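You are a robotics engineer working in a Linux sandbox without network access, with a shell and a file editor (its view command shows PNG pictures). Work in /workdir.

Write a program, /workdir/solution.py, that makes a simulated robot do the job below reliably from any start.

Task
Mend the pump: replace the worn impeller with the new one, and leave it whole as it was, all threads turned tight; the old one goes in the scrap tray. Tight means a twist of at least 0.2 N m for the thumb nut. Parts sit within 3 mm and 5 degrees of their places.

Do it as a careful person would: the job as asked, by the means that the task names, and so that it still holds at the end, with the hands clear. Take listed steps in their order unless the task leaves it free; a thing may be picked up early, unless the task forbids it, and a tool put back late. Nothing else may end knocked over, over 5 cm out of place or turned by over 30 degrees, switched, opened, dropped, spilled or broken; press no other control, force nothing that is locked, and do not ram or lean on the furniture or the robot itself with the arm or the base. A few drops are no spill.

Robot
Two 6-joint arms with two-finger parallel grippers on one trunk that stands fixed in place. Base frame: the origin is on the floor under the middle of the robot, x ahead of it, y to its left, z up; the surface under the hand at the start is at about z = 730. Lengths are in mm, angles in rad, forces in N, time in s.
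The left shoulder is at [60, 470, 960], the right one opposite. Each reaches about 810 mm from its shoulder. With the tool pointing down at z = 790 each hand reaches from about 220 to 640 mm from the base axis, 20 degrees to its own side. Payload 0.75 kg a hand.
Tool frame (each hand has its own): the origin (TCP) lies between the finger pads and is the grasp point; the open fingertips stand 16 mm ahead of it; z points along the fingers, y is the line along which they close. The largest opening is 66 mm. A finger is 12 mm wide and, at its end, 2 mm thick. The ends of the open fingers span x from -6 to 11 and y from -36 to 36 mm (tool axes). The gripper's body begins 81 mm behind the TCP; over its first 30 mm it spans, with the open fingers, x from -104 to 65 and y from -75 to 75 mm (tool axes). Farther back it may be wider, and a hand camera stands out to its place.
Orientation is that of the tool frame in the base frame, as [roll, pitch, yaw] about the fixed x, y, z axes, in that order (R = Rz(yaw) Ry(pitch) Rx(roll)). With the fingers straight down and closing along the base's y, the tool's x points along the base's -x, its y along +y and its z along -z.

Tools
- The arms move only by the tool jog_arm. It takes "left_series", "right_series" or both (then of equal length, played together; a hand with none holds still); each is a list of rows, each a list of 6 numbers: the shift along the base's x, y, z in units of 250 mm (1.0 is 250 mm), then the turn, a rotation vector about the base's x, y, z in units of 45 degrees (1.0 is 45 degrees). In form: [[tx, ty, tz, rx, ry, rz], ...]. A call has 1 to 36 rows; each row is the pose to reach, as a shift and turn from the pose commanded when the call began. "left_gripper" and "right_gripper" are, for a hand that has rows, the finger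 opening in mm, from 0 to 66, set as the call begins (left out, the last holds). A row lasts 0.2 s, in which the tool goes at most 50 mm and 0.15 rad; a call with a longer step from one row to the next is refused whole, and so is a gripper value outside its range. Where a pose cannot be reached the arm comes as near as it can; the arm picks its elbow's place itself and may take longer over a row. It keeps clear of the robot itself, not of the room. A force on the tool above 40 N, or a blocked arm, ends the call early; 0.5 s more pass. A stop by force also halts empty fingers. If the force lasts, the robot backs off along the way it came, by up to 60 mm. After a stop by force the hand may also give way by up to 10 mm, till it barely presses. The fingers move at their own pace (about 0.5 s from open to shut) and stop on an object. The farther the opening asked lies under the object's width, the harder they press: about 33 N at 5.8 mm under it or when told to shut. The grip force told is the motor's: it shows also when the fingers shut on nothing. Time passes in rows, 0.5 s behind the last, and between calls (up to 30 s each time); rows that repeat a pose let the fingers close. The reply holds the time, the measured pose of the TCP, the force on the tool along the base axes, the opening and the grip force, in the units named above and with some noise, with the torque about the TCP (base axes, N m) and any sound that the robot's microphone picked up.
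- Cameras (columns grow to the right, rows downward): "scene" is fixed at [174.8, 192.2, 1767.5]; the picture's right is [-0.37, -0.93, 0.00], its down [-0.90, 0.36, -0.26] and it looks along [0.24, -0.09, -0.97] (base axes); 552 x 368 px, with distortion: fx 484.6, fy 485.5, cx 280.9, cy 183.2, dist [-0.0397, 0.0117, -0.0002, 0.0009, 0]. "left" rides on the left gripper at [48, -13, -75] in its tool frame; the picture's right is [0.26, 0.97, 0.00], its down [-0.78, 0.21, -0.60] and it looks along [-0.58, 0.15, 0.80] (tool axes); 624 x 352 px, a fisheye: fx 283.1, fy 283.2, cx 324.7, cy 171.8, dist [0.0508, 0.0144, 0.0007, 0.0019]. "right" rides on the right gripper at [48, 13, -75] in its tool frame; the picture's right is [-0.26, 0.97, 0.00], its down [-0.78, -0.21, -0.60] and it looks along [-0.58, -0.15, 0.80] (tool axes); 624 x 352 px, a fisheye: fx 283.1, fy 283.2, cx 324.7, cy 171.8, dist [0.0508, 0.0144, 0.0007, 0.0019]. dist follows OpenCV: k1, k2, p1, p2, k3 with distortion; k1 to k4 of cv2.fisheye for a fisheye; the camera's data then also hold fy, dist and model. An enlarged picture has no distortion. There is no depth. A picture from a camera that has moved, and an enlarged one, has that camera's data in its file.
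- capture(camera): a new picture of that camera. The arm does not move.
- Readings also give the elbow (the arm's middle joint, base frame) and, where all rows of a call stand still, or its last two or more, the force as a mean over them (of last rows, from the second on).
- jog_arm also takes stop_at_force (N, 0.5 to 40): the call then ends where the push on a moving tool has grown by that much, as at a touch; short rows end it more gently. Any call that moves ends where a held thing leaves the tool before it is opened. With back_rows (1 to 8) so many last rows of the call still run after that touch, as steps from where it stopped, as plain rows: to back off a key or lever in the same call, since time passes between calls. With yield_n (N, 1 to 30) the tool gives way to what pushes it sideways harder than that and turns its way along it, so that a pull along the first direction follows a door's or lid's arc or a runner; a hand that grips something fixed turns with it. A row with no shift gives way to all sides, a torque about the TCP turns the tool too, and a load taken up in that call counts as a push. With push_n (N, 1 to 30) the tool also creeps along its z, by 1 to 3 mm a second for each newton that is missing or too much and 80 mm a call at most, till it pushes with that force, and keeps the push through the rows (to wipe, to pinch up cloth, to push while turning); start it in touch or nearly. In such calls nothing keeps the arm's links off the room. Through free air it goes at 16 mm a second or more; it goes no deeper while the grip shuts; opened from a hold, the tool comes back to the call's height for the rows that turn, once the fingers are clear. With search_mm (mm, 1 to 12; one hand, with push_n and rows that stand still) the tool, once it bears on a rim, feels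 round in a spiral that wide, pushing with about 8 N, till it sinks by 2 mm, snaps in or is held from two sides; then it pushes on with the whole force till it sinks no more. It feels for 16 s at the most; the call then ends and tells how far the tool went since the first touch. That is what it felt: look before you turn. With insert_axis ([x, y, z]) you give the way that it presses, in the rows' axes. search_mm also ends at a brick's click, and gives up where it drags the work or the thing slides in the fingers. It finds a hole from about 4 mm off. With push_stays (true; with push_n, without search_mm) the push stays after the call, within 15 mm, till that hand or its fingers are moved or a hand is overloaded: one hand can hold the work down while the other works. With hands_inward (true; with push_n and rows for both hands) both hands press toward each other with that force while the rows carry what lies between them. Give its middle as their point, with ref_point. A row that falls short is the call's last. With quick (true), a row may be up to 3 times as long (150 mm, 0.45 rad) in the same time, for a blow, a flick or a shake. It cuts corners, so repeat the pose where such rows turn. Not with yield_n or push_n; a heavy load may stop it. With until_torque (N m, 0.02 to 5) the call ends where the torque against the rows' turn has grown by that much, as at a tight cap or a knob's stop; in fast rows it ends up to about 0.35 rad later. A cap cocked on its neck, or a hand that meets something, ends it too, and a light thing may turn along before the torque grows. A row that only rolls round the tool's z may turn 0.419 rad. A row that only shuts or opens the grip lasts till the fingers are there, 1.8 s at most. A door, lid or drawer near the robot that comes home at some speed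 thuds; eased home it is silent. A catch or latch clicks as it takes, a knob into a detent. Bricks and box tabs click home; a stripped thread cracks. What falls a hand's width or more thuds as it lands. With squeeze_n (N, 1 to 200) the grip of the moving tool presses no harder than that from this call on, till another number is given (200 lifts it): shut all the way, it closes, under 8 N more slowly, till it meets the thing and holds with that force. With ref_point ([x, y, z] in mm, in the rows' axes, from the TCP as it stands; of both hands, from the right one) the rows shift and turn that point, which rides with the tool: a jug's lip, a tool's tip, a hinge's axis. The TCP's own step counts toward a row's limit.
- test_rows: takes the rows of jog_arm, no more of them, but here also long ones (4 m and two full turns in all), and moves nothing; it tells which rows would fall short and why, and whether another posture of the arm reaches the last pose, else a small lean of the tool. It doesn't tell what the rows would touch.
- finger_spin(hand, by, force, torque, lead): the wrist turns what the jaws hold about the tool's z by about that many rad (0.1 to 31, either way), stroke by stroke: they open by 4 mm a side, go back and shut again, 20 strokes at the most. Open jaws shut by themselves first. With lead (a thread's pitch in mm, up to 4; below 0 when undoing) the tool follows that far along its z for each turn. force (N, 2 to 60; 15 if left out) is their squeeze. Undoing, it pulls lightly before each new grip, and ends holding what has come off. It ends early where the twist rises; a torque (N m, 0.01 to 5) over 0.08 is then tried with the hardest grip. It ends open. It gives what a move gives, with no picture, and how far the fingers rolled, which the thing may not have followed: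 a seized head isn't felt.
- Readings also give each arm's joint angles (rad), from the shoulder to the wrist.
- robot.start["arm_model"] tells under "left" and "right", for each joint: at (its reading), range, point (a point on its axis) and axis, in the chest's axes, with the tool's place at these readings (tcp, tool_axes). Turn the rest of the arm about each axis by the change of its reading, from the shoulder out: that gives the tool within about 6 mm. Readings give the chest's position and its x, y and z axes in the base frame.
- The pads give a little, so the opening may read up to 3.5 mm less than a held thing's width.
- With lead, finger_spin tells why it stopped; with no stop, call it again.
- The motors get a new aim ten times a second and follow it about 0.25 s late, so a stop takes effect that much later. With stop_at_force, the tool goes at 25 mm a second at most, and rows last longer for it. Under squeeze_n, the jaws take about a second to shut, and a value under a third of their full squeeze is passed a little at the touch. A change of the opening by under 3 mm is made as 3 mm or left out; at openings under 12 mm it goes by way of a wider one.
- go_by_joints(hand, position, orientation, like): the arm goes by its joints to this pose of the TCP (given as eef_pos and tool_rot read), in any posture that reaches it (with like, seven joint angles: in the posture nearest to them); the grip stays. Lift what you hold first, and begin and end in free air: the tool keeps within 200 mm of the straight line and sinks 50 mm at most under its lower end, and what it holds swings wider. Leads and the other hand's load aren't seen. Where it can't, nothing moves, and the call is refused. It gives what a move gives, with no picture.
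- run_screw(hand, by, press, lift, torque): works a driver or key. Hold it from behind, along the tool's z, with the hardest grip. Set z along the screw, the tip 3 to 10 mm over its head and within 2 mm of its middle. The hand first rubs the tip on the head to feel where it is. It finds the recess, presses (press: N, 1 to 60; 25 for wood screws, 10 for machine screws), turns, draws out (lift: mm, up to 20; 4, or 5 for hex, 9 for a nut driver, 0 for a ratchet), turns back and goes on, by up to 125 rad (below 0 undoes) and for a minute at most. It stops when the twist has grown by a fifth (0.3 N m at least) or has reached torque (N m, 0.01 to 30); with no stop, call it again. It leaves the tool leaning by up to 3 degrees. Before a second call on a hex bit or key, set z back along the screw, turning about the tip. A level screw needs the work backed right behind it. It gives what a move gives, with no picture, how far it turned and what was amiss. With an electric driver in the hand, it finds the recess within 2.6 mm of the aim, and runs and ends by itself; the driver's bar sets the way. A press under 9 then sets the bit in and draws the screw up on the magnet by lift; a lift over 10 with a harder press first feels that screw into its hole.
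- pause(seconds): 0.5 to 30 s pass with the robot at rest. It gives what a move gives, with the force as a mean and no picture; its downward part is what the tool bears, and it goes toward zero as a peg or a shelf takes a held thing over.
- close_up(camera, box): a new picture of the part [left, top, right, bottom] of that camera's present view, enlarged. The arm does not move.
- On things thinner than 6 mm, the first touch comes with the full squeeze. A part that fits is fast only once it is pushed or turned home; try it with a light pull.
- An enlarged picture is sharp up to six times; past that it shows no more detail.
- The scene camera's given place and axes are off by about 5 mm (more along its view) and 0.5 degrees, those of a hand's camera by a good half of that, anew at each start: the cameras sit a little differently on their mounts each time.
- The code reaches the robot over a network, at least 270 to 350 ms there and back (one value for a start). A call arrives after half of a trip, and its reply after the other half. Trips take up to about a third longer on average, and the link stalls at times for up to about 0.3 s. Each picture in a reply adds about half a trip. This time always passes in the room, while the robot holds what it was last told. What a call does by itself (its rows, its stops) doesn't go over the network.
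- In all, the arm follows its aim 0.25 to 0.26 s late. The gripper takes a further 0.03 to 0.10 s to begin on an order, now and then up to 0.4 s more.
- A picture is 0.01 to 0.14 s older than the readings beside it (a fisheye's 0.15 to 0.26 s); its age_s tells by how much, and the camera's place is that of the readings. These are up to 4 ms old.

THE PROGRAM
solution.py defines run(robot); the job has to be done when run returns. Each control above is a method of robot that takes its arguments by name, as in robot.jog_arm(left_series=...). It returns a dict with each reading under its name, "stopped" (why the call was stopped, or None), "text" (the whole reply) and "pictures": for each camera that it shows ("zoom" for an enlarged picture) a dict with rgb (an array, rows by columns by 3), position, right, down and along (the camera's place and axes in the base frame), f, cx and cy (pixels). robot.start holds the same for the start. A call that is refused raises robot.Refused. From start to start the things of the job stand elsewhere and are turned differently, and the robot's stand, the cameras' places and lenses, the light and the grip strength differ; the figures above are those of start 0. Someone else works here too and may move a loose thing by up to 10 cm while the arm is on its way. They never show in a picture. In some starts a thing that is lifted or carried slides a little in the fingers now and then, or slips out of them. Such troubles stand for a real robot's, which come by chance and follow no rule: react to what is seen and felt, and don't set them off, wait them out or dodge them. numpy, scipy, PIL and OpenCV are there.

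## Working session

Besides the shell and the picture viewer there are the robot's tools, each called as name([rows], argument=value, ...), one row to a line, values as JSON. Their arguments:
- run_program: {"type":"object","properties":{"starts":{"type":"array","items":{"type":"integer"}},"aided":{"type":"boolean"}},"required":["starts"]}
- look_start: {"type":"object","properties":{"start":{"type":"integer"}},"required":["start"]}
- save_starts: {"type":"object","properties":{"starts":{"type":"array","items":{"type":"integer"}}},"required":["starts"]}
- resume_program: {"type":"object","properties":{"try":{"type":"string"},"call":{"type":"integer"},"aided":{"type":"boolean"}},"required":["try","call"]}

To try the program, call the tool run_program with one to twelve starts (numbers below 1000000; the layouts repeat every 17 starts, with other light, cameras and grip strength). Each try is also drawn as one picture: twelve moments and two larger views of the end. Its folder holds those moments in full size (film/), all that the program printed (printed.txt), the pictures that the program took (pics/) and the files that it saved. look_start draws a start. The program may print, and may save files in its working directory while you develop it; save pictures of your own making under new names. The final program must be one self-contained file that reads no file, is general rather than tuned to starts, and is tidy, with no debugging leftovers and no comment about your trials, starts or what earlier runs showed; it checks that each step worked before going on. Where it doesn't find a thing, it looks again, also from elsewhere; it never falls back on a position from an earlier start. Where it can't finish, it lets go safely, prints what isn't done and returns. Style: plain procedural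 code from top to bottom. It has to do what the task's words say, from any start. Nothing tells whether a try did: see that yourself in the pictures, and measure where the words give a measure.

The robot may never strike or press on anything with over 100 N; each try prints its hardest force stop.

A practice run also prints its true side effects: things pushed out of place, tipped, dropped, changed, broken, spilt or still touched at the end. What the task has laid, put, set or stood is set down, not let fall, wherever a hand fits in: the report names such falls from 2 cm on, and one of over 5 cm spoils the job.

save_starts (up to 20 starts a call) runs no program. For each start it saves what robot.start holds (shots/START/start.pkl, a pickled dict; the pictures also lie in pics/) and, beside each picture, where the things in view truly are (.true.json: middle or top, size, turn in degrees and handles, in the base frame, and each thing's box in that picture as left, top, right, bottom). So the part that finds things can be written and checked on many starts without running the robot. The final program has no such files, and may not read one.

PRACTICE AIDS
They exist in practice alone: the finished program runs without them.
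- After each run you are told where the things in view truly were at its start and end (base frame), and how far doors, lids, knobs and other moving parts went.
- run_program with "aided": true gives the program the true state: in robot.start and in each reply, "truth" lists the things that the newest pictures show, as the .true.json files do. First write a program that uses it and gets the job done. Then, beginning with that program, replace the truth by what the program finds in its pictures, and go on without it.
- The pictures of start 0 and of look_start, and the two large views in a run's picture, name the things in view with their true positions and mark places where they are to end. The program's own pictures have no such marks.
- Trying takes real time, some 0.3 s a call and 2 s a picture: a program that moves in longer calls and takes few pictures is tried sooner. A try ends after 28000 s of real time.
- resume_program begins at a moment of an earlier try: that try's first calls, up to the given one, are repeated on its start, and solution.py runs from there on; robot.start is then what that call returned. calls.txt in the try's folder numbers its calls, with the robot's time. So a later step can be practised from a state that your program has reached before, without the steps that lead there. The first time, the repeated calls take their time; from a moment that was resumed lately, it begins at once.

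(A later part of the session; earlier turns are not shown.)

```bash
cd /workdir && cat src/p4*.py src/p5*.py
```

```text
# ---------------------------------------------------------------- pictures

TONE_MIX = np.array([[0.33, 0.33, 0.33], [0.9, 0, -0.9], [-0.75, 1.5, -0.75]])


def tone(colours):
    """Brightness and two hues, on a scale on which differences hardly depend on the light."""
    return np.log(colours + 20.0) @ TONE_MIX.T


def given_pose(picture):
    left, _, right = np.linalg.svd(np.array([picture["right"], picture["down"], picture["along"]]).T)
    return make_pose(picture["position"], left @ right)


def make_view(picture, pose, hiding=()):
    """A picture with its lens, the camera's pose and the things known to stand in the way."""
    grain = 1 if picture.get("model") else 2
    image = cv2.GaussianBlur(picture["rgb"].astype(np.float32), (0, 0), 0.7 * grain)
    return Record(image=image, grain=grain, pose=pose, hiding=list(hiding), model=picture.get("model"),
                  focal=np.array([picture["f"], picture.get("fy", picture["f"])]),
                  middle=np.array([picture["cx"], picture["cy"]]), lens=np.array(picture.get("dist", [0.0] * 5)))


def project(view, points):
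    local = carried(inverse(view.pose), points)
    if view.model == "fisheye":
        angle = np.arctan2(length(local[..., :2]), local[..., 2])
        flat = unit(local[..., :2]) * (angle * np.polyval([*view.lens[::-1], 1], angle ** 2))[..., None]
    else:
        flat = local[..., :2] / np.maximum(local[..., 2:], 1.0)
        square = np.minimum((flat ** 2).sum(-1, keepdims=True), 1.0)
        flat = flat * (1 + square * (view.lens[0] + square * view.lens[1]))
    return flat * view.focal + view.middle


def in_picture(view, pixels, margin=4):
    return ((pixels > margin) & (pixels < np.array(view.image.shape[1::-1]) - 1 - margin)).all(-1)


def sample(image, pixels):
    return cv2.remap(image, pixels.astype(np.float32), None, cv2.INTER_LINEAR, borderMode=cv2.BORDER_REPLICATE)


def visible_edges(view, thing, others):
    """The thing's edge points that should show, each with its normal in the picture and its step in tone."""
    eye = view.pose[:3, 3]
    rows = outline(thing.solids, carried(inverse(thing.pose), eye))
    points, directions = carried(thing.pose, rows[:, :3]), rows[:, 3:] @ thing.pose[:3, :3].T
    pixels = project(view, points)
    normals = unit(project(view, points + 0.1 * directions) - pixels) @ [[0, -1], [1, 0]]
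    aside = unit(np.cross(points - eye, directions))
    aside *= np.sign(((project(view, points + 0.1 * aside) - pixels) * normals).sum(1))[:, None]
    aside *= (1.5 * view.grain / view.focal[0] * length(points - eye))[:, None]
    rays = unit(np.vstack([points, points - aside, points + aside]) - eye)
    distance, colours = cast([thing, *others, *view.hiding], eye, rays)
    _, before, after = np.split(tone(colours), 3)
    keep = (in_picture(view, pixels) & (distance[:len(points)] > length(points - eye) - 3)
            & (length(np.cross(unit(points - eye), directions)) > 0.2))
    if not thing.shiny:
        keep &= length(after - before) > 0.3
    return Record(points=rows[keep, :3], normals=normals[keep], steps=np.nan_to_num(after - before)[keep] * (not thing.shiny))


def likeness(seen, expected):
    """From 0 to 1: how well steps in tone agree with the expected ones. Where zero is expected, any step does."""
    along = np.clip((seen * unit(expected)).sum(-1), 0, None)
    agreement = along ** 2 / (length(seen) + 1e-6) / (0.5 * length(expected) + 1e-6)
    return np.tanh(np.where(length(expected) > 0, agreement, length(seen) / 0.15))


def match_edges(view, pixels, edges, reach):
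    """For each edge point the likeliest edge in the picture along its normal, and the trust in it."""
    offsets = np.arange(-reach - 2, reach + 2.01, 0.5)
    profile = sample(view.image, pixels[:, None] + view.grain * offsets[:, None] * edges.normals[:, None])
    tones = tone(profile)
    slope = length(profile[:, 4:-2] - profile[:, 2:-4])
    before, here, after = slope[:, :-2], slope[:, 1:-1], slope[:, 2:]
    offsets = offsets[4:-4]
    score = (likeness(tones[:, 7:-1] - tones[:, 1:-7], edges.steps[:, None])
             * ((here >= before) & (here > after)) * np.exp(-0.5 * (offsets / reach) ** 2))
    fine = offsets + 0.25 * np.clip((before - after) / np.minimum(before - 2 * here + after, -1e-6), -1, 1)
    best = np.arange(len(pixels)), score.argmax(1)
    return pixels + view.grain * fine[best][:, None] * edges.normals, np.where(score[best] > 0.15, score[best], 0)


def best_shift(view, pixels, edges, reach):
    """The shift of the whole outline in the picture at which it fits best."""
    span = view.grain * np.arange(-reach, reach + 0.01, 1.5)
    shifts = np.stack(np.meshgrid(span, span), -1).reshape(-1, 2)
    few = slice(None, None, len(pixels) // 300 + 1)
    before, after = (tone(sample(view.image, (pixels + side * view.grain * edges.normals)[few, None] + shifts))
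                     for side in (-2, 2))
    return shifts[likeness(after - before, edges.steps[few, None]).mean(0).argmax()]


def fit(view, thing, others, spread, reach=12, find_edges=visible_edges):
    """Fits the thing's pose to the view; spread says how far each of its six numbers may be off.

    Gives the pose, its covariance, and the count and share of the expected edge points that were found.
    """
    change, prior = np.zeros(6), np.diag(np.array(spread, float) ** -2)
    trial = altered(thing)
    for stage, window in enumerate((6, 4, 2.5, 2) if reach else (3, 2)):
        edges = find_edges(view, trial, others)
        if len(edges.points) < 12:
            return Record(pose=thing.pose, share=0.0, count=0, expected=0)
        pixels = project(view, carried(trial.pose, edges.points))
        if reach and stage == 0:
            pixels += best_shift(view, pixels, edges, reach)
        targets, trust = match_edges(view, pixels, edges, window)

        def misses(guess):
            shown = project(view, carried(nudged(thing.pose, guess), edges.points))
            return ((shown - targets) * edges.normals).sum(1) / view.grain

        for step in range(8):
            miss = misses(change)
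            slopes = np.array([(misses(change + probe) - miss) / probe.max()
                               for probe in np.diag([0.01] * 3 + [1e-4] * 3)])
            scale = max(0.5, 2 * (window + reach * (stage == 0)) * 0.55 ** step)
            weighted = slopes * trust / (1 + (miss / scale) ** 2) ** 2
            information = weighted @ slopes.T + prior
            change = change - np.linalg.solve(information, weighted @ miss + prior @ change)
        trial.pose = nudged(thing.pose, change)
    play = 0.6 * view.focal[0] / view.grain / length(carried(trial.pose, edges.points) - view.pose[:3, 3])
    found = (trust > 0) & (np.abs(misses(change)) < np.clip(play, 1, 1.6))
    return Record(pose=trial.pose, covariance=np.linalg.inv(information), share=found.mean(), count=found.sum(),
                  expected=len(found))


def look_alikes(view, thing, ground, radius, headings):
    """Poses within radius of the thing's own where the view has its colours, the likeliest first."""
    eye, centre = view.pose[:3, 3], thing.pose[:3, 3]
    cell, half = thing.radius / 14, 19
    tile = min(radius, 0.2 * length(eye - centre))
    span = half + int(tile / cell) + 1
    steps = np.arange(-span, span + 1) * cell
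    grid = np.stack([*np.meshgrid(steps, steps), np.full((len(steps),) * 2, thing.face)], -1)
    inner = slice(span - half, span + half + 1)
    image = cv2.GaussianBlur(view.image, (0, 0), 0.4 * cell * view.focal[0] / length(eye - centre))
    count = int(np.ceil((radius - tile) / (2 * tile)))
    found = []
    for index in np.ndindex(2 * count + 1, 2 * count + 1):
        middle = centre + 2 * tile * np.array([index[0] - count, index[1] - count, 0])
        pixels, rays = project(view, middle + grid), unit(middle + grid - eye)
        shown = in_picture(view, pixels, 0)
        shown &= np.isinf(cast(view.hiding, eye, rays.reshape(-1, 3))[0]).reshape(shown.shape)
        if shown.sum() < 600:
            continue
        real = tone(sample(image, pixels)).astype(np.float32)
        real[~shown] = np.median(real[shown], 0)
        for heading in headings:
            trial = altered(thing, pose=upright(middle, heading))
            model = tone(cast([trial, ground], eye, rays[inner, inner].reshape(-1, 3))[1])
            model = np.nan_to_num(model - np.nanmean(model, 0)).astype(np.float32)
            model = cv2.GaussianBlur(model.reshape(2 * half + 1, -1, 3), (0, 0), 0.7)
            contrast = cv2.matchTemplate(real, model, cv2.TM_CCOEFF) / ((model ** 2).sum() + 1e-6)
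            score = cv2.matchTemplate(real, model, cv2.TM_CCOEFF_NORMED) * np.clip(2 * contrast, 0, 1)
            row, column = np.unravel_index(score.argmax(), score.shape)
            found.append((score.max(), upright(middle + [steps[column + half], steps[row + half], 0], heading)))
    return [pose for score, pose in sorted(found, key=lambda item: -item[0]) if score > 0.3]


# ---------------------------------------------------------------- arms

JOINTS = [0, 1, 3, 4, 5, 6]
ROLL_LIMIT = 2.85
WRIST_TO_TCP = 200.0
EASY_REACH = 590.0
FULL_REACH = 603.0


def read_pose(reply, side):
    roll, pitch, yaw = reply[side + "_tool_rot"]
    return make_pose(reply[side + "_eef_pos"], rotation([0, 0, yaw]) @ rotation([0, pitch, 0]) @ rotation([roll, 0, 0]))


def make_arm(robot, side):
    """An arm's model and state. offsets, shift and mount are what calibration finds."""
    model, sign = robot.start["arm_model"][side], 1 if side == "left" else -1
    chest = np.array(robot.start["chest position"])
    left, _, right = np.linalg.svd(np.array(model["tool_axes"]).T)
    tool, camera = read_pose(robot.start, side), given_pose(robot.start["pictures"][side])
    mount = make_pose([48.2, -12.7 * sign, -74.6], tool[:3, :3].T @ camera[:3, :3])
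    arm = Record(robot=robot, side=side, sign=sign, zero=np.array(model["at"])[JOINTS],
                 points=np.array(model["point"])[JOINTS] + chest, axes=unit(np.array(model["axis"])[JOINTS]),
                 home=make_pose(model["tcp"] + chest, left @ right), given_mount=mount, mount=mount,
                 camera_shift=camera[:3, 3] - (tool @ mount)[:3, 3], offsets=np.zeros(6), shift=np.zeros(3),
                 trim=np.zeros(6), lens=robot.start["pictures"][side], calibrated=False, held=None, grasp=None,
                 heard="")
    take_readings(arm, robot.start)
    arm.aim = arm.joints
    return arm


def forward(arm, joints):
    """The tool's pose at these joint angles, and its change with each of them."""
    pose, axes, points = np.eye(4), [], []
    for axis, point, angle in zip(arm.axes, arm.points, joints - arm.zero):
        axes.append(pose[:3, :3] @ axis)
        points.append(carried(pose, point))
        turn = rotation(axis * angle)
        pose = pose @ make_pose(point - turn @ point, turn)
    pose = pose @ arm.home
    return pose, np.c_[np.cross(axes, pose[:3, 3] - points), axes].T


def backward(arm, pose, joints):
    """The joint angles near the given ones that bring the tool nearest to the pose."""
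    weights = np.array([1, 1, 1, 200, 200, 200])
    for _ in range(40):
        reached, slopes = forward(arm, joints)
        slopes = slopes * weights[:, None]
        step = np.linalg.solve(slopes.T @ slopes + np.eye(6), slopes.T @ (difference(pose, reached) * weights))
        joints = joints + step * min(1.0, 0.3 / (np.abs(step).max() + 1e-12))
        if np.abs(step).max() < 1e-5:
            break
    return joints


def tool_pose(arm, joints=None):
    """Where the tool truly is at these joint readings, or at the present ones."""
    return make_pose(arm.shift) @ forward(arm, (arm.joints if joints is None else joints) + arm.offsets)[0]


def bearing(arm, position):
    away = position - arm.points[1] - arm.shift
    return np.arctan2(away[1], away[0])


def joints_for(arm, pose, near=None):
    """The joint readings at which the tool truly has the pose."""
    if near is None:
        outward = bearing(arm, pose[:3, 3])
        roll = wrapped(np.arctan2(-pose[1, 0], -pose[0, 0]) - outward)
        near = np.array([-arm.sign * outward, 0.4, 1.2, 0, 1.5, arm.sign * roll])
    return backward(arm, make_pose(-arm.shift) @ pose, near + arm.offsets) - arm.offsets


def hand_pose(position, heading, lean=0.0):
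    """The tool pointing down, with the camera looking along heading and the fingers leant that way."""
    return make_pose(position, rotation(heading * UP) @ rotation([0, -lean, 0]) @ np.diag([-1.0, 1, -1]))


def needed_lean(arm, pose, reach):
    """How far the tool has to lean outward about its TCP for the wrist to be within reach."""
    for lean in np.arange(0, 0.7, 0.005):
        if length(carried(leant(arm, pose, lean), -WRIST_TO_TCP * UP) - arm.shift - arm.points[1]) <= reach:
            break
    return lean


def leant(arm, pose, lean):
    outward = bearing(arm, pose[:3, 3])
    return nudged(pose, lean * np.array([0, 0, 0, np.sin(outward), -np.cos(outward), 0]))


def take_readings(arm, reply):
    side = arm.side
    arm.joints = backward(arm, read_pose(reply, side), np.array(reply[side + "_joint angles"])[JOINTS])
    arm.force, arm.torque = np.array(reply[side + "_ft_force"]), np.array(reply[side + "_torque"])
    arm.width, arm.squeeze = reply[side + "_grip_width"], reply[side + "_grip_force"]
    arm.heard += reply.get("heard") or ""
    if arm.held:
        arm.held.pose = tool_pose(arm) @ arm.grasp


def holds(arm, part):
    return abs(arm.width + 1.0 - part.width) < 3 and arm.squeeze > 10


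def lead(arm, joints, way=0.0):
    """How far the aim has to lie from the joints to bear their sag and to move them the given way."""
    reach = length((forward(arm, joints)[0][:3, 3] - arm.points[1])[:2])
    sag = np.array([0, -0.051 * reach, -6.5, 0, 0, 0])
    friction = np.array([2.3, 8 + 0.027 * reach, 5.5, 2.3, 4.5, 2.5])
    return arm.trim + (sag + way * friction) / 1000


def anchor(arm):
    """Sets the robot's aim to a known pose, at which the arm stays where it is."""
    arm.aim = arm.joints + lead(arm, arm.joints)
    pose = forward(arm, arm.aim)[0]
    angles = [np.arctan2(pose[2, 1], pose[2, 2]), -np.arcsin(pose[2, 0]), np.arctan2(pose[1, 0], pose[0, 0])]
    try:
        take_readings(arm, arm.robot.go_by_joints(hand=arm.side, position=pose[:3, 3].tolist(),
                                                  orientation=[float(angle) for angle in angles]))
    except arm.robot.Refused:
        arm.aim = arm.joints


def send(arm, changes, aim, opening=None, **options):
    """One call whose rows are these changes of pose, and which ends at the aim. Tells if a torque stopped it."""
    options[arm.side + "_series"] = (np.array(changes) / ([250] * 3 + [np.pi / 4] * 3)).tolist()
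    if opening is not None:
        options[arm.side + "_gripper"] = float(np.clip(opening, 0, 66))
    reply = arm.robot.jog_arm(**options)
    take_readings(arm, reply)
    arm.aim = aim
    stop = reply["stopped"] or ("out of reach" if "out of reach" in reply["text"] else "")
    if stop:
        anchor(arm)
    if arm.held and not holds(arm, arm.held):
        raise RuntimeError("the %s slipped out of the fingers" % arm.held.name)
    if stop and "torque grew" not in stop:
        raise RuntimeError("the %s arm fell short: %s" % (arm.side, stop))
    return bool(stop)


def play(arm, aims, opening=None):
    start, changes, turn = forward(arm, arm.aim)[0], [], np.zeros(3)
    for aim in aims:
        change = difference(forward(arm, aim)[0], start)
        turn = min((change[3:], change[3:] - 2 * np.pi * unit(change[3:])), key=lambda way: length(way - turn))
        changes.append(np.r_[change[:3], turn])
    send(arm, changes, aims[-1], opening)


def follow(arm, path, opening=None):
    """Moves through joint readings, leading each joint by its sag and friction. Tells which way each last went."""
    aims, passed, way = [], arm.joints, np.zeros(6)
    for joints in path:
        moving = np.abs(joints - passed) > 0.0004
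        way, passed = np.where(moving, np.sign(joints - passed), way), np.where(moving, joints, passed)
        aims.append(joints + lead(arm, joints, way))
    aims += [aims[-1], passed + lead(arm, passed)]
    rows = [arm.aim]
    for aim in aims:
        step = difference(forward(arm, aim)[0], forward(arm, rows[-1])[0])
        rows += list(np.linspace(rows[-1], aim, 2 + int(max(length(step[:3]) / 48, length(step[3:]) / 0.145)))[1:])
    for first in range(1, len(rows), 30):
        play(arm, rows[first:first + 30], opening)
    return way


def straight_path(arm, goal, step):
    """Joint readings that take the tool along a straight line to the goal, easing off at the end."""
    start, end = tool_pose(arm)[:3, 3], joints_for(arm, goal)
    turned = np.abs(end - arm.joints)
    rows = max(length(goal[:3, 3] - start) / step, (turned[0] + turned[3] + turned[5]) / 0.13, turned.max() / 0.1)
    rows = int(np.ceil(rows + 1e-6))
    shares = np.arange(1, rows + 1) / rows
    if rows > 1 and step > 10:
        shares = np.r_[0.4 / rows, shares[:-1], 1 - 0.3 / rows, 1]
    path = []
    for share in shares:
        joints = arm.joints + share * (end - arm.joints)
        pose = make_pose(start + share * (goal[:3, 3] - start), tool_pose(arm, joints)[:3, :3])
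        path.append(joints_for(arm, pose, joints))
    return path


def move(arm, goal, step=35.0, opening=None, free=True):
    """Moves the tool straight to the goal by step mm a row. In free air what it misses by trims the aim."""
    path = straight_path(arm, leant(arm, goal, needed_lean(arm, goal, FULL_REACH)), step)
    way = follow(arm, path, opening)
    if free:
        arm.trim += 0.2 * np.abs(way) * np.clip(path[-1] - arm.joints, -0.01, 0.01)


def settle(arm, goal, tolerance=0.6):
    """Brings the tool exactly to a goal close by, sparing the shoulder, whose friction is the largest."""
    weights, costs = np.array([1, 1, 0.6, 60, 60, 60]), np.diag([5.0, 200, 20, 5, 5, 5])
    for _ in range(4):
        miss = difference(goal, tool_pose(arm))
        if length(miss[:2]) < tolerance and abs(miss[2]) < 2 * tolerance and length(miss[3:]) < 0.012:
            return
        slopes = forward(arm, arm.joints + arm.offsets)[1] * weights[:, None]
        step = np.linalg.solve(slopes.T @ slopes + costs ** 2, slopes.T @ (miss * weights))
        if abs(step[1]) < 0.0015:
            slopes[:, 1] = 0
            step = np.linalg.solve(slopes.T @ slopes + costs ** 2, slopes.T @ (miss * weights))
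        target = arm.joints + step
        way = follow(arm, [target])
        arm.trim += 0.2 * np.abs(way) * np.clip(target - arm.joints, -0.004, 0.004)


def set_fingers(arm, opening, rows=3):
    send(arm, np.zeros((rows, 6)), arm.aim, opening)


def roll(arm, end, opening=None, step=0.41, **options):
    """Sets the fingers, waits for them, and turns the last joint alone to the angle end, by step a row."""
    angle = end - arm.aim[5]
    axis = forward(arm, arm.aim)[1][3:, 5]
    shares = np.r_[np.zeros(0 if opening is None else 3), np.linspace(0, 1, int(abs(angle) / step) + 2)[1:]]
    return send(arm, np.outer(shares, np.r_[0, 0, 0, angle * axis]), np.r_[arm.aim[:5], end], opening, **options)
```

```bash
cd /workdir && cat src/p6*.py
```

```text
# ---------------------------------------------------------------- looking and calibrating

FREE = (40, 40, 40, 0.2, 0.2, 0.2)
STANDING = (20, 20, 0.7, 0.002, 0.002, 0.1)
HALF_HIDDEN = (2, 2, 0.7, 0.002, 0.002, 0.02)
FROM_AFAR = (20, 20, 5, 0.005, 0.005, 0.2)
TIPPED = (20, 20, 8, 0.3, 0.3, 0.2)
IN_HAND = (1.5, 1.5, 1.5, 0.01, 0.01, 0.03)
SLID = (5, 5, 5, 0.12, 0.12, 0.1)
TRAVEL_HEIGHT = BOARD_TOP + 182


def hand_view(arm, picture):
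    """The view of a picture of the arm's camera; its given place also tells the joints' newest readings."""
    tool = make_pose(-arm.camera_shift) @ given_pose(picture) @ inverse(arm.given_mount)
    arm.joints = backward(arm, tool, arm.joints)
    fingers = make_fingers(arm.width)
    fingers.pose = tool_pose(arm)
    if arm.held:
        arm.held.pose = fingers.pose @ arm.grasp
    return make_view(picture, fingers.pose @ arm.mount, [fingers])


def look(arm):
    return hand_view(arm, arm.robot.capture(camera=arm.side)["pictures"][arm.side])


def enlarge(robot, camera, view, thing):
    """An enlarged picture of the thing and of what is round it."""
    middle = carried(thing.pose, thing.face * UP)
    limits = np.array(view.image.shape[1::-1])
    half = view.focal[0] * (1.3 * thing.radius + 28) / length(middle - view.pose[:3, 3])
    size = int(np.clip(2 * half, 70, limits.min()))
    corner = np.clip(project(view, middle) - size / 2, 0, limits - size).astype(int).tolist()
    return robot.close_up(camera=camera, box=corner + [edge + size for edge in corner])["pictures"]["zoom"]


def look_closely(arm, thing):
    if thing.radius > 30:
        return look(arm)
    lens = make_view(arm.lens, tool_pose(arm) @ arm.mount)
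    return hand_view(arm, enlarge(arm.robot, arm.side, lens, thing))


def scene_view(picture):
    return make_view(picture, given_pose(picture))


def best_fit(view, bench, thing, poses, spread, enough=0.7):
    """The best of the fits that begin at these poses."""
    best = Record(pose=thing.pose, share=0.0, count=0, expected=0)
    for pose in poses:
        result = fit(view, altered(thing, pose=pose), [bench.ground, *others(bench, thing)], spread)
        if result.share > best.share:
            best = result
        if best.share > enough:
            break
    return best


def is_found(thing, result):
    enough = 0.75 if thing.shiny else 0.4 if thing.name == "pump" else 0.5
    return result.share > enough and result.count > 25


def identify(view, bench, thing, spread):
    """Fits a thing that stands about at its pose or, if it is a part, one that lies tipped there."""
    turns = (0, 0.13, -0.13, np.pi / 2) if thing.headings > 1 and spread is FROM_AFAR else (0,)
    poses = [thing.pose @ upright([0, 0, 0], turn) for turn in turns]
    result = best_fit(view, bench, thing, poses, TIPPED if tilt_of(thing.pose) > 0.01 else spread)
    if thing.seat is not None and result.share < (0.85 if thing.shiny else 0.62):
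        poses = [nudged(thing.pose, [0, 0, 0, *tilt, 0]) for tilt in [(0, 0), *circle(0.25, 4)]]
        tipped = best_fit(view, bench, thing, poses, TIPPED)
        if tipped.share > result.share + 0.12:
            return tipped
    return result


def note_pose(bench, thing, pose):
    """Notes where the thing is. If it is nearly upright it stands, at the nearer of its two like headings."""
    if tilt_of(pose) < 0.06:
        last = 0.0 if thing.pose is None else heading_of(thing.pose)
        pose = upright(pose[:3, 3], last + wrapped(2 * (heading_of(pose) - last)) / 2)
    if thing.name == "pump":
        put_pump(bench, pose)
    else:
        thing.pose = pose


def sight(arm, bench, thing):
    """Fits the thing, or the pump if it sits on that, where it is thought to be. Tells whether it is there."""
    thing = assembly(bench) if thing.seated or thing is bench.pump else thing
    result = identify(look_closely(arm, thing), bench, thing, HALF_HIDDEN if arm.held else STANDING)
    if arm.held and result.count < 70:
        return result.expected < 40 or result.share > 0.3
    if is_found(thing, result):
        note_pose(bench, thing, result.pose)
    return is_found(thing, result)


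def spot(bench, thing, view, closer_view, centre, radius):
    """Looks in the view for the thing's like within radius of centre, and makes sure in a closer view."""
    on_ground = centre[2] == BOARD_TOP
    known = [other for other in others(bench, thing) if on_ground and other is not bench.tray]
    headings = np.arange(thing.headings) * np.pi / thing.headings
    trial = altered(thing, pose=upright(centre))
    for pose in look_alikes(altered(view, hiding=view.hiding + known), trial, bench.ground, radius, headings)[:3]:
        level = ground_level(bench, thing, pose[:3, 3]) if on_ground else centre[2]
        ray = pose[:3, 3] - view.pose[:3, 3]
        trial.pose = nudged(pose, [*ray * (level - centre[2]) / ray[2], 0, 0, 0])
        result = identify(closer_view(trial), bench, trial, FROM_AFAR)
        if is_found(thing, result):
            note_pose(bench, thing, raised(result.pose, on_ground * (level - result.pose[2, 3])))
            return True
    return False


def spot_from_afar(bench, thing):
    view = scene_view(bench.robot.capture(camera="scene")["pictures"]["scene"])
    return spot(bench, thing, view, lambda trial: scene_view(enlarge(bench.robot, "scene", view, trial)),
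                np.array([430, 50, BOARD_TOP]), 420)


def spot_from_hand(arm, bench, thing, place, turn):
    """Looks for the thing round the place, from above and from the side given by turn."""
    heading = bearing(arm, np.r_[place, 0]) + turn
    lift(arm)
    move(arm, hand_pose([*(place - circle(60, 1, heading)[0]), TRAVEL_HEIGHT + 40], heading),
         opening=None if arm.held else 66)
    levels = [BOARD_TOP]
    if thing.seat is not None and bench.pump.pose is not None and length(place - bench.pump.pose[:2, 3]) < 200:
        levels += [BOARD_TOP + thing.seat[2, 3], BOARD_TOP + thing.entry]
    view = look(arm)
    return any(spot(bench, thing, view, lambda trial: look_closely(arm, trial), np.r_[place, level], 150)
               for level in levels)


def search(bench, thing):
    """Looks for a thing round its last place, then with the scene camera, then with each hand all over the table."""
    thing = assembly(bench) if thing.seated or thing is bench.pump else thing
    if thing.pose is not None:
        if any(spot_from_hand(bench.arm, bench, thing, thing.pose[:2, 3], turn) for turn in (0, 1.0, -1.0)):
            return
    rest(bench.arm)
    if spot_from_afar(bench, thing):
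        return
    swing_arms(bench, 1.0)
    found = spot_from_afar(bench, thing)
    swing_arms(bench, -1.0)
    if found:
        return
    for arm in (bench.left, bench.right):
        found = any(spot_from_hand(arm, bench, thing, np.array([x, arm.sign * y]), 0)
                    for x, y in [(380, 470), (520, 420), (520, 230), (360, 230), (380, 60)])
        rest(arm)
        if found:
            return
    raise RuntimeError("the %s is not to be found" % thing.name)


def lift(arm):
    """Takes the hand straight up to where it clears everything."""
    here = tool_pose(arm)
    if here[2, 3] < TRAVEL_HEIGHT - 8:
        move(arm, raised(here, TRAVEL_HEIGHT - here[2, 3]), 25)


def rest(arm):
    """Takes the hand up and aside, out of the way of the other arm and of the scene camera."""
    pose = hand_pose(arm.points[1] + [270, arm.sign * 130, 50], arm.sign * 0.45)
    if length(difference(pose, tool_pose(arm))) > 30:
        lift(arm)
        move(arm, pose, 45)


def swing_arms(bench, angle):
    """Turns both resting arms outward about their first joints."""
    for arm in (bench.left, bench.right):
        follow(arm, np.linspace(arm.joints, arm.joints - [angle, 0, 0, 0, 0, 0], 12)[1:])


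def solve_calibration(arm, bench, sightings, mount, mount_spread):
    """Finds the joints' offsets, the arm's shift and the camera's mount that explain the sightings of the pump."""
    spread = np.r_[np.full(6, 0.05), np.full(3, 15.0), mount_spread]

    def misses(guess):
        arm.offsets, arm.shift, arm.mount = guess[:6], guess[6:9], nudged(mount, guess[9:])
        rows = [guess / spread]
        for joints, seen, covariance in sightings:
            noise = np.linalg.cholesky(covariance + np.diag([0.2] * 3 + [0.0015] * 3) ** 2)
            miss = difference(tool_pose(arm, joints) @ arm.mount @ seen, bench.pump.pose)
            rows.append(np.linalg.solve(noise, miss))
        return np.concatenate(rows)

    misses(least_squares(misses, np.zeros(15), x_scale=spread, loss="soft_l1", f_scale=2.0).x)


def sight_pump(view, bench):
    """Fits the pump to a view whose direction may still be off by several degrees."""
    whole, eye = assembly(bench), view.pose[:3, 3]
    result = best_fit(view, bench, whole, [whole.pose], FREE)
    if result.share > 0.7:
        return result
    poses = [whole.pose]
    for pose in look_alikes(view, whole, bench.ground, 60, heading_of(whole.pose) + np.array([0, 0.08, -0.08]))[:4]:
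        expected, seen = (unit(place[:3, 3] + whole.face * UP - eye) for place in (whole.pose, pose))
        swing = make_pose(eye, rotation(np.cross(expected, seen))) @ make_pose(-eye)
        poses += [swing @ make_pose(whole.pose[:3, 3], pose[:3, :3]), pose]
    return best_fit(view, bench, whole, poses, FREE)


def stations(arm, bench):
    """Hand poses from which the camera sees the pump in several different ways."""
    centre = bench.pump.pose[:3, 3]
    outward = bearing(arm, centre)
    beyond = length((centre - arm.points[1])[:2]) - 600
    poses = []
    for back, height, turn, lean in [(90, 250, 0, 0.1), (40, 200, 1.3, 0), (40, 200, -1.3, 0), (140, 190, 0, 0.4),
                                     (50, 190, 0.5, 0), (60, 220, -0.5, 0), (100, 230, 0.8, 0.2)]:
        if beyond > 0:
            back, turn, lean = back + beyond, 0.4 * turn, lean + 0.1 + beyond / 500
        pose = hand_pose(centre + [*circle(-back, 1, outward)[0], height], outward + turn)
        poses.append(leant(arm, pose, lean))
    return poses


def calibrate(arm, bench):
    """Looks at the pump from several poses, and at the fingers, to learn where the hand truly is."""
    sightings, brightest = [], 0
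    for pose in stations(arm, bench):
        move(arm, pose, opening=66)
        view = look(arm)
        brightest = np.maximum(brightest, view.image)
        result = sight_pump(view, bench)
        if result.share > 0.55 and result.count > 100:
            sightings.append((arm.joints, inverse(view.pose) @ result.pose, result.covariance))
            solve_calibration(arm, bench, sightings, arm.given_mount, [2.5] * 3 + [0.005] * 3)
        if len(sightings) == 4:
            break
    view.image, view.pose = brightest, arm.given_mount
    fingers = max((fit(view, Record(pose=make_pose(depth * UP)), [], [4] * 3 + [0.005] * 3, 20, finger_edges)
                   for depth in (0, -3, 3, -6, 6)), key=lambda result: result.share)
    if len(sightings) < 2 or fingers.share < 0.75:
        bench.missing = bench.pump
        raise RuntimeError("the %s hand's camera could not be calibrated" % arm.side)
    solve_calibration(arm, bench, sightings, inverse(fingers.pose) @ arm.given_mount, [0.25] * 3 + [0.003] * 3)
    arm.calibrated = True


def take_over(bench, arm):
    """Gets the other arm out of the way, and this one ready."""
    rest(bench.right if arm is bench.left else bench.left)
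    bench.arm = arm
    if not arm.calibrated:
        calibrate(arm, bench)
```

```bash
cd /workdir && cat src/p7*.py src/p8*.py
```

```text
# ---------------------------------------------------------------- taking and putting

PINCH_AHEAD = 11.0
HOVER = 42.0
HAND_BODY = [box((-104, 65), (-75, 75), (-300, -81)), box((25, 78), (-38, 38), (-300, -62))]
HANDOVER = (-130, -100)


def pinch_pose(point, heading, lean):
    """The tool's pose at which the ends of the fingers are on either side of the point."""
    return hand_pose(point, heading, lean) @ make_pose(-PINCH_AHEAD * UP)


def lean_for(arm, pose):
    """The lean with which the hand works easily on a part at the pose."""
    return needed_lean(arm, hand_pose(pose[:3, 3] + 38 * UP, 0), EASY_REACH)


def better_arm(bench, thing):
    return min((bench.left, bench.right), key=lambda arm: lean_for(arm, thing.pose))


def clearance(pose, opening, obstacles):
    """How far the hand at this pose stays from the obstacles' points."""
    local = carried(inverse(pose), obstacles)
    return min((local @ solid.planes[:, :3].T + solid.planes[:, 3]).max(1).min()
               for solid in HAND_BODY + make_fingers(opening).solids)


def grip_pose(arm, bench, part, pose, lean):
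    """How to hold the part when it has this pose: square to it, within reach and with room for the hand."""
    point = carried(pose, part.pinch * UP)
    outward = bearing(arm, point)
    if part.seated:
        return pinch_pose(point, outward, lean)
    obstacles = np.vstack([top_points(other) for other in others(bench, part)])
    wish = 0.0
    if part.headings > 1:
        wish = bearing(arm, bench.pump.pose[:3, 3]) + heading_of(pose) - heading_of(bench.pump.pose) - outward
        wish = wrapped(2 * wish) / 2

    def merit(turn):
        grip = pinch_pose(point, outward + turn, lean)
        return (min(clearance(grip, part.width + 14, obstacles), 15) - 3 * abs(turn - wish)
                - 200 * needed_lean(arm, grip, EASY_REACH + 3) - 100 * abs(grip[:3, 1] @ pose[:3, 2]))

    return pinch_pose(point, outward + max([wish, *np.arange(-2.2, 2.21, 0.2)], key=merit), lean)


def travel(arm, bench, goal, opening=None):
    """Moves up, over and down to the goal, high enough to clear the pump where the way leads near it."""
    here = tool_pose(arm)
    line = np.linspace(here[:2, 3], goal[:2, 3], 20)
    if length(line[-1] - line[0]) > 12:
        height = max(here[2, 3], goal[2, 3], BOARD_TOP + 72)
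        if length(line - bench.pump.pose[:2, 3]).min() < 215:
            height = max(height, TRAVEL_HEIGHT)
        if height > here[2, 3] + 8:
            move(arm, raised(here, height - here[2, 3]), 25)
        if height > goal[2, 3] + 8:
            move(arm, raised(goal, height - goal[2, 3]), opening=opening)
    move(arm, goal, opening=opening)


def confirm(arm, bench, thing):
    if not sight(arm, bench, thing):
        bench.missing = thing
        raise RuntimeError("the %s is not where it was" % thing.name)


def approach(arm, bench, thing, goal_of, height):
    """Brings the hand to height over a goal that goes with the thing, and gives that goal as seen from there."""
    for _ in range(4):
        goal = goal_of()
        travel(arm, bench, raised(goal, height), None if arm.held else 66)
        confirm(arm, bench, thing)
        goal, before = goal_of(), goal
        if length((goal - before)[:3, 3]) < 8:
            return goal
    raise RuntimeError("the %s could not be approached" % thing.name)


def check_grasp(arm, bench):
    """Measures how the held part lies between the fingers, where it may have slid."""
    part = arm.held
    view = look_closely(arm, part)
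    result = best_fit(view, bench, part, [part.pose], IN_HAND)
    slid = best_fit(view, bench, part, [part.pose, raised(part.pose, -4), raised(part.pose, -8)], SLID, result.share - 0.03)
    turned = tilt_of(inverse(result.pose) @ slid.pose) > 0.04
    if slid.share > result.share + (-0.03 if turned else 0.1):
        result = slid
    if is_found(part, result):
        arm.grasp, part.pose = inverse(tool_pose(arm)) @ result.pose, result.pose


def release(arm, opening):
    """Opens the fingers and draws them up clear of the part."""
    arm.held = None
    set_fingers(arm, opening)
    here = tool_pose(arm)
    move(arm, raised(here, 12), 6, free=False)
    move(arm, raised(here, HOVER), 20, 66)


def pick(arm, bench, part, lean):
    """Grips the part, with the hand leant at least by lean, and lifts it clear of what it is on."""
    def grip():
        return grip_pose(arm, bench, part, part.pose, max(lean, lean_for(arm, part.pose)))

    goal = approach(arm, bench, part, grip, HOVER)
    opening = min(part.width + 13, 66)
    move(arm, raised(goal, 16), 20, opening)
    move(arm, goal, 6)
    settle(arm, goal)
    set_fingers(arm, 0)
    if not holds(arm, part):
        release(arm, opening)
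        raise RuntimeError("the fingers missed the %s" % part.name)
    here, was_seated, on_pump = tool_pose(arm), part.seated, part.pose[2, 3] > BOARD_TOP + 50
    rise = 15 + on_pump * max(BOARD_TOP + part.entry - part.pose[2, 3], 0)
    arm.held, arm.grasp, part.seated = part, inverse(here) @ part.pose, False
    arm.grasp[1, 3] = 0
    move(arm, raised(here, rise), 5, free=False)
    if on_pump and tool_pose(arm)[2, 3] < here[2, 3] + 4:
        move(arm, here, 5, free=False)
        part.seated = was_seated
        release(arm, opening)
        raise RuntimeError("the %s did not come off" % part.name)


def set_down(arm, bench, position):
    """Lowers the held part till it rests at the position, lets it go and sees that it is there."""
    part = arm.held
    check_grasp(arm, bench)
    goal = putting_pose(arm, bench, position)
    move(arm, raised(goal, 27), 20)
    for height in (18, 9):
        move(arm, raised(goal, height), 4, free=False)
        if tool_pose(arm)[2, 3] > goal[2, 3] + height + 4.5:
            raise RuntimeError("something is in the way of the %s" % part.name)
    for depth in (2, 4, 6, 9, 12):
        move(arm, raised(goal, -depth), 4, free=False)
        if tool_pose(arm)[2, 3] > goal[2, 3] - depth + 1.5:
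            break
    part.pose = upright([*part.pose[:2, 3], position[2]], heading_of(part.pose))
    release(arm, min(part.width + 13, 66))
    confirm(arm, bench, part)


def putting_pose(arm, bench, position):
    """The tool's pose at which the held part stands at the position."""
    part = arm.held
    if part.headings > 1:
        return squared_pose(arm, upright(position, heading_of(bench.pump.pose)))
    hand = grip_pose(arm, bench, part, upright(position), np.arcsin(-arm.grasp[0, 2]))
    return upright(position, heading_of(hand @ arm.grasp)) @ inverse(arm.grasp)


def squared_pose(arm, pose):
    """The tool's pose at which the held part has this pose or its like, half a turn round, if that suits the wrist."""
    outward = circle(1, 1, bearing(arm, pose[:3, 3]))[0]
    return min((pose @ upright([0, 0, 0], turn) @ inverse(arm.grasp) for turn in (0, np.pi)),
               key=lambda tool: tool[:2, 0] @ outward)


def free_spot(bench, part, wish, arms):
    """A place on the board, near the wished one in the pump's frame, that is clear and in reach of the arms."""
    grid = np.stack(np.meshgrid(np.arange(-175 + part.radius, 136 - part.radius, 5.0), np.arange(-310, 311, 5.0), [0]), -1)
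    spots = carried(bench.pump.pose, grid.reshape(-1, 3))
    spots[:, 2] = BOARD_TOP
    foot = top_points(altered(part, pose=upright([0, 0, 0], heading_of(bench.pump.pose))))
    obstacles = cKDTree(np.vstack([top_points(other) for other in others(bench, part)])[:, :2])
    room = obstacles.query(spots[:, None, :2] + foot[ConvexHull(foot[:, :2]).vertices, :2])[0].min(1)
    cost = (length(spots - carried(bench.pump.pose, [*wish, 0])) + 20 * np.clip(30 - room, 0, None)
            + 20 * np.clip(145 - length(spots - bench.pump.pose[:3, 3]), 0, None))
    for other in others(bench, part):
        cost += 1000 * (length(spots - other.pose[:3, 3]) < other.radius)
    for arm in arms:
        cost += 10 * np.clip(length((spots - arm.points[1] - arm.shift)[:, :2]) - EASY_REACH + 15, 0, None)
    return spots[cost.argmin()]


def park(arm, bench, part, wish, arms):
    """Takes the part and stands it on a free place of the board that these arms reach."""
    take_over(bench, arm)
    position = free_spot(bench, part, wish, arms)
    if not arm.held:
        pick(arm, bench, part, lean_for(arm, upright(position)))
    travel(arm, bench, raised(putting_pose(arm, bench, position), 30))
    set_down(arm, bench, position)


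def make_handy(arm, bench, part):
    """Sees that the part stands upright where this arm, with an empty hand, takes it easily."""
    holder = bench.arm if bench.arm.held else None
    if holder or lean_for(arm, part.pose) > 0.05 or tilt_of(part.pose) > 0.06:
        helper = holder or (bench.left if part.seated else better_arm(bench, part))
        wish = HANDOVER if helper is not arm else carried(inverse(bench.pump.pose), part.pose[:3, 3])[:2]
        park(helper, bench, part, wish, [helper, arm])
    take_over(bench, arm)


# ---------------------------------------------------------------- fitting parts

def seating_pose(arm, bench):
    """The tool's pose at which the held part is on its seat."""
    part = arm.held
    seat = bench.pump.pose @ part.seat
    if part.headings > 1:
        return squared_pose(arm, seat)
    hand = hand_pose(seat[:3, 3], bearing(arm, seat[:3, 3]), np.arcsin(-arm.grasp[0, 2]))
    return upright(seat[:3, 3], heading_of(hand @ arm.grasp)) @ inverse(arm.grasp)


def feel_for_hole(arm, goal, radius, twist):
    """Slides the part, which bears on a rim, once round the goal and back to it, twisting it to and fro."""
    changes = [[*point, 0, 0, 0, twist * np.sin(1.1 * index)] for index, point in enumerate(circle(radius, 12, 4 * radius))]
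    follow(arm, [joints_for(arm, nudged(goal, change), arm.joints) for change in [*changes, changes[0], np.zeros(6)]])


def insert(arm, bench):
    """Lowers the held part over its shaft or studs down to its seat."""
    part = arm.held
    depth = part.entry - part.seat[2, 3]
    approach(arm, bench, bench.pump, lambda: seating_pose(arm, bench), depth + 14)
    check_grasp(arm, bench)
    goal = seating_pose(arm, bench)
    move(arm, raised(goal, depth + 2), 3)
    settle(arm, raised(goal, depth + 2), 0.35)
    move(arm, raised(goal, depth - 5), 1.5, free=False)
    for radius in (1.0, 1.5, 2.0, 2.5, 3.0, 3.5, 4.0, None):
        if tool_pose(arm)[2, 3] < goal[2, 3] + depth - 2.5:
            break
        if radius is None:
            raise RuntimeError("the %s did not go on" % part.name)
        feel_for_hole(arm, raised(goal, depth - 5), radius, radius * 0.005 * (part.headings > 1))
    goal = nudged(goal, difference(tool_pose(arm), goal) * [1, 1, 0, 0, 0, 1])
    for height in (*np.arange(depth - 14, 2, -10), -2.5):
        move(arm, raised(goal, height), 2.5, free=False)
        if tool_pose(arm)[2, 3] > goal[2, 3] + max(height + 2, 0) + 3:
            raise RuntimeError("the %s stuck on its way down" % part.name)
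    return goal


def press_home(arm, goal):
    """Pushes the held part harder and harder till it is heard to snap in."""
    for depth in range(4, 19, 2):
        if "snap" not in arm.heard:
            move(arm, raised(goal, -depth), 2, free=False)
    move(arm, goal, 3, free=False)
    if "snap" not in arm.heard:
        raise RuntimeError("the %s did not snap in" % arm.held.name)


def is_on_seat(arm, bench, part):
    """Looks whether the part is where it belongs on the pump."""
    confirm(arm, bench, part)
    result = best_fit(look_closely(arm, part), bench, part, [part.pose], (0.7, 0.7, 4, 0.02, 0.02, 0.02))
    return is_found(part, result) and length((result.pose - part.pose)[:3, 3]) < 2.5


# ---------------------------------------------------------------- thumb nuts

NUT_OPEN, NUT_LIGHT = 32, 22
SNUG_TWIST, TIGHT_TWIST = 0.08, 0.33


def reach_nut(arm, bench, nut):
    """Puts the open fingers round the nut, so that they cover its rim from its seat to the top of its thread."""
    def grip():
        point = carried(bench.pump.pose, [*nut.seat[:2, 3], NUT_TIGHT + 10.5])
        return pinch_pose(point, bearing(arm, point), lean_for(arm, make_pose(point - 16 * UP)))

    goal = approach(arm, bench, nut, grip, HOVER)
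    move(arm, raised(goal, 22), 20, NUT_OPEN)
    move(arm, goal, 6)
    settle(arm, goal)
    return goal


def leave_nut(arm, bench, nut, goal, height):
    """Takes the fingers off the nut, whose foot is now at this height."""
    nut.seat[2, 3] = height
    put_pump(bench, bench.pump.pose)
    roll(arm, joints_for(arm, goal)[5], NUT_OPEN)
    move(arm, raised(goal, 22), 8, free=False)
    move(arm, raised(goal, HOVER), 20, 66)


def undo(arm, bench, nut):
    """Turns the nut back, stroke by stroke, for more turns than its thread has."""
    goal = reach_nut(arm, bench, nut)
    for stroke in range(8):
        roll(arm, -ROLL_LIMIT, NUT_OPEN)
        roll(arm, ROLL_LIMIT, NUT_LIGHT if stroke else 0)
    leave_nut(arm, bench, nut, goal, NUT_FREE)


def pull_tight(arm):
    """Turns the snug nut on in small steps with the hardest grip. Tells whether the twist was reached."""
    roll(arm, 0.5, NUT_OPEN)
    set_fingers(arm, 0)
    twists = [0.0]
    for _ in range(16):
        roll(arm, arm.aim[5] - (0.06 if twists[-1] < TIGHT_TWIST else 0.01))
        twists.append(-arm.torque @ tool_pose(arm)[:3, 2])
        if min(twists[-2:]) > TIGHT_TWIST:
            return True
    return False


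def tighten(arm, bench, nut):
    """Runs the nut down its thread, stroke by stroke, and pulls it tight."""
    goal = reach_nut(arm, bench, nut)
    for _ in range(11):
        roll(arm, ROLL_LIMIT, NUT_OPEN)
        set_fingers(arm, NUT_LIGHT)
        if roll(arm, -ROLL_LIMIT, step=0.18, until_torque=SNUG_TWIST) and pull_tight(arm):
            leave_nut(arm, bench, nut, goal, NUT_TIGHT)
            return
    leave_nut(arm, bench, nut, goal, NUT_FREE)
    nut.seated = False
    raise RuntimeError("the %s did not take its thread" % nut.name)


# ---------------------------------------------------------------- the steps of the job

def survey(bench):
    """Finds the things of the job and calibrates the left arm, which does the fine work."""
    for arm in (bench.right, bench.left):
        anchor(arm)
        rest(arm)
    for thing in (bench.pump, bench.tray, bench.new):
        if thing.pose is None:
            search(bench, thing)
    take_over(bench, bench.left)


def take_off(bench, part, wish):
    """Takes a part off the pump and stands it on the board."""
    if bench.left.held or part.pose[2, 3] > BOARD_TOP + 20:
        park(bench.left, bench, part, wish, [bench.left])


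def take_off_nut(bench, nut, wish):
    if not bench.left.held and length((nut.pose - bench.pump.pose @ nut.seat)[:3, 3]) < 8:
        nut.seated = True
        undo(bench.left, bench, nut)
    take_off(bench, nut, wish)


def scrap(bench):
    """Lays the worn impeller in the middle of the tray."""
    tray, worn = bench.tray, bench.worn
    arm = better_arm(bench, tray)

    def over_tray():
        return hand_pose(tray.pose[:3, 3], bearing(arm, tray.pose[:3, 3]))

    def in_tray(back=0.0):
        pose = putting_pose(arm, bench, carried(tray.pose, 4 * UP))
        return nudged(pose, [*back * pose[:2, 0], 0, 0, 0, 0])

    make_handy(arm, bench, worn)
    approach(arm, bench, tray, over_tray, 150)
    pick(arm, bench, worn, lean_for(arm, tray.pose))
    approach(arm, bench, tray, lambda: in_tray(20), 65)
    move(arm, raised(in_tray(), 50))
    set_down(arm, bench, carried(tray.pose, 4 * UP))
    approach(arm, bench, tray, over_tray, 130)
    place = carried(inverse(tray.pose), worn.pose[:3, 3])
    if length(place[:2]) > 25 or place[2] > 9 or tilt_of(worn.pose) > 0.06:
        raise RuntimeError("the worn impeller is not well in the tray")


def install(bench, part):
    """Takes a part from the board and puts it on its seat."""
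    arm = bench.left

    def over_seat():
        seat = bench.pump.pose @ part.seat
        return pinch_pose(carried(seat, part.pinch * UP), bearing(arm, seat[:3, 3]), lean_for(arm, seat))

    if not part.seated:
        make_handy(arm, bench, part)
        if part.radius > 30:
            approach(arm, bench, bench.pump, over_seat, 65)
        pick(arm, bench, part, lean_for(arm, bench.pump.pose @ part.seat))
        arm.heard = ""
        goal = insert(arm, bench)
        if part is bench.cap:
            press_home(arm, goal)
        part.seated = True
        release(arm, min(part.width + 9, 66))
        put_pump(bench, bench.pump.pose)
    else:
        travel(arm, bench, raised(over_seat(), HOVER), 66)
    if not is_on_seat(arm, bench, part):
        part.seated = False
        raise RuntimeError("the %s is not on its seat" % part.name)


def fasten(bench, nut):
    """Puts a thumb nut on its stud and turns it tight."""
    if not nut.seated:
        install(bench, nut)
    tighten(bench.left, bench, nut)
    if not is_on_seat(bench.left, bench, nut):
        raise RuntimeError("the %s is tight but not down" % nut.name)


def recover(bench):
    """Frees the hand after a mishap, and looks for what has fallen or was moved."""
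    arm = bench.arm
    if arm.held and not holds(arm, arm.held):
        bench.missing, arm.held = arm.held, None
        bench.missing.pose = upright([*bench.missing.pose[:2, 3], BOARD_TOP], heading_of(bench.missing.pose))
    if not arm.held:
        set_fingers(arm, np.clip(arm.width + 8, NUT_OPEN, 66))
    if tool_pose(arm)[2, 3] < TRAVEL_HEIGHT - 20:
        move(arm, raised(tool_pose(arm), 20), 5, free=False)
    lift(arm)
    missing, bench.missing = bench.missing, None
    if missing:
        search(bench, missing)


def attempt(bench, step, *arguments):
    """Does a step, and after a mishap does it again. Tells whether it got done."""
    for mishaps in range(8):
        try:
            if mishaps:
                recover(bench)
            step(bench, *arguments)
            return True
        except (RuntimeError, bench.robot.Refused) as trouble:
            print("Trouble: %s." % trouble)
    return False


def withdraw(bench):
    """Puts down what is still held and takes both hands away."""
    arm = bench.arm
    if arm.held:
        park(arm, bench, arm.held, HANDOVER, [arm])
    rest(arm)


def run(robot):
    bench = make_bench(robot)
    right_nut, left_nut = bench.nuts
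    steps = [("find the pump, the tray and the new impeller", survey),
             ("take off the right thumb nut", take_off_nut, right_nut, (-70, 180)),
             ("take off the left thumb nut", take_off_nut, left_nut, (0, 180)),
             ("take off the strainer", take_off, bench.strainer, (-80, 305)),
             ("take off the cover", take_off, bench.cover, (50, 305)),
             ("pull off the hub cap", take_off, bench.cap, (70, 180)),
             ("lay the worn impeller in the scrap tray", scrap),
             ("fit the new impeller", install, bench.new),
             ("press on the hub cap", install, bench.cap),
             ("fit the cover", install, bench.cover),
             ("fit the strainer", install, bench.strainer),
             ("tighten the right thumb nut", fasten, right_nut),
             ("tighten the left thumb nut", fasten, left_nut)]
    while steps and attempt(bench, *steps[0][1:]):
        steps.pop(0)
    bench.missing = None
    if not attempt(bench, withdraw):
        print("The hands could not be taken clear.")
    print("Not done: %s." % "; ".join(step[0] for step in steps) if steps else "The pump is mended.")
```

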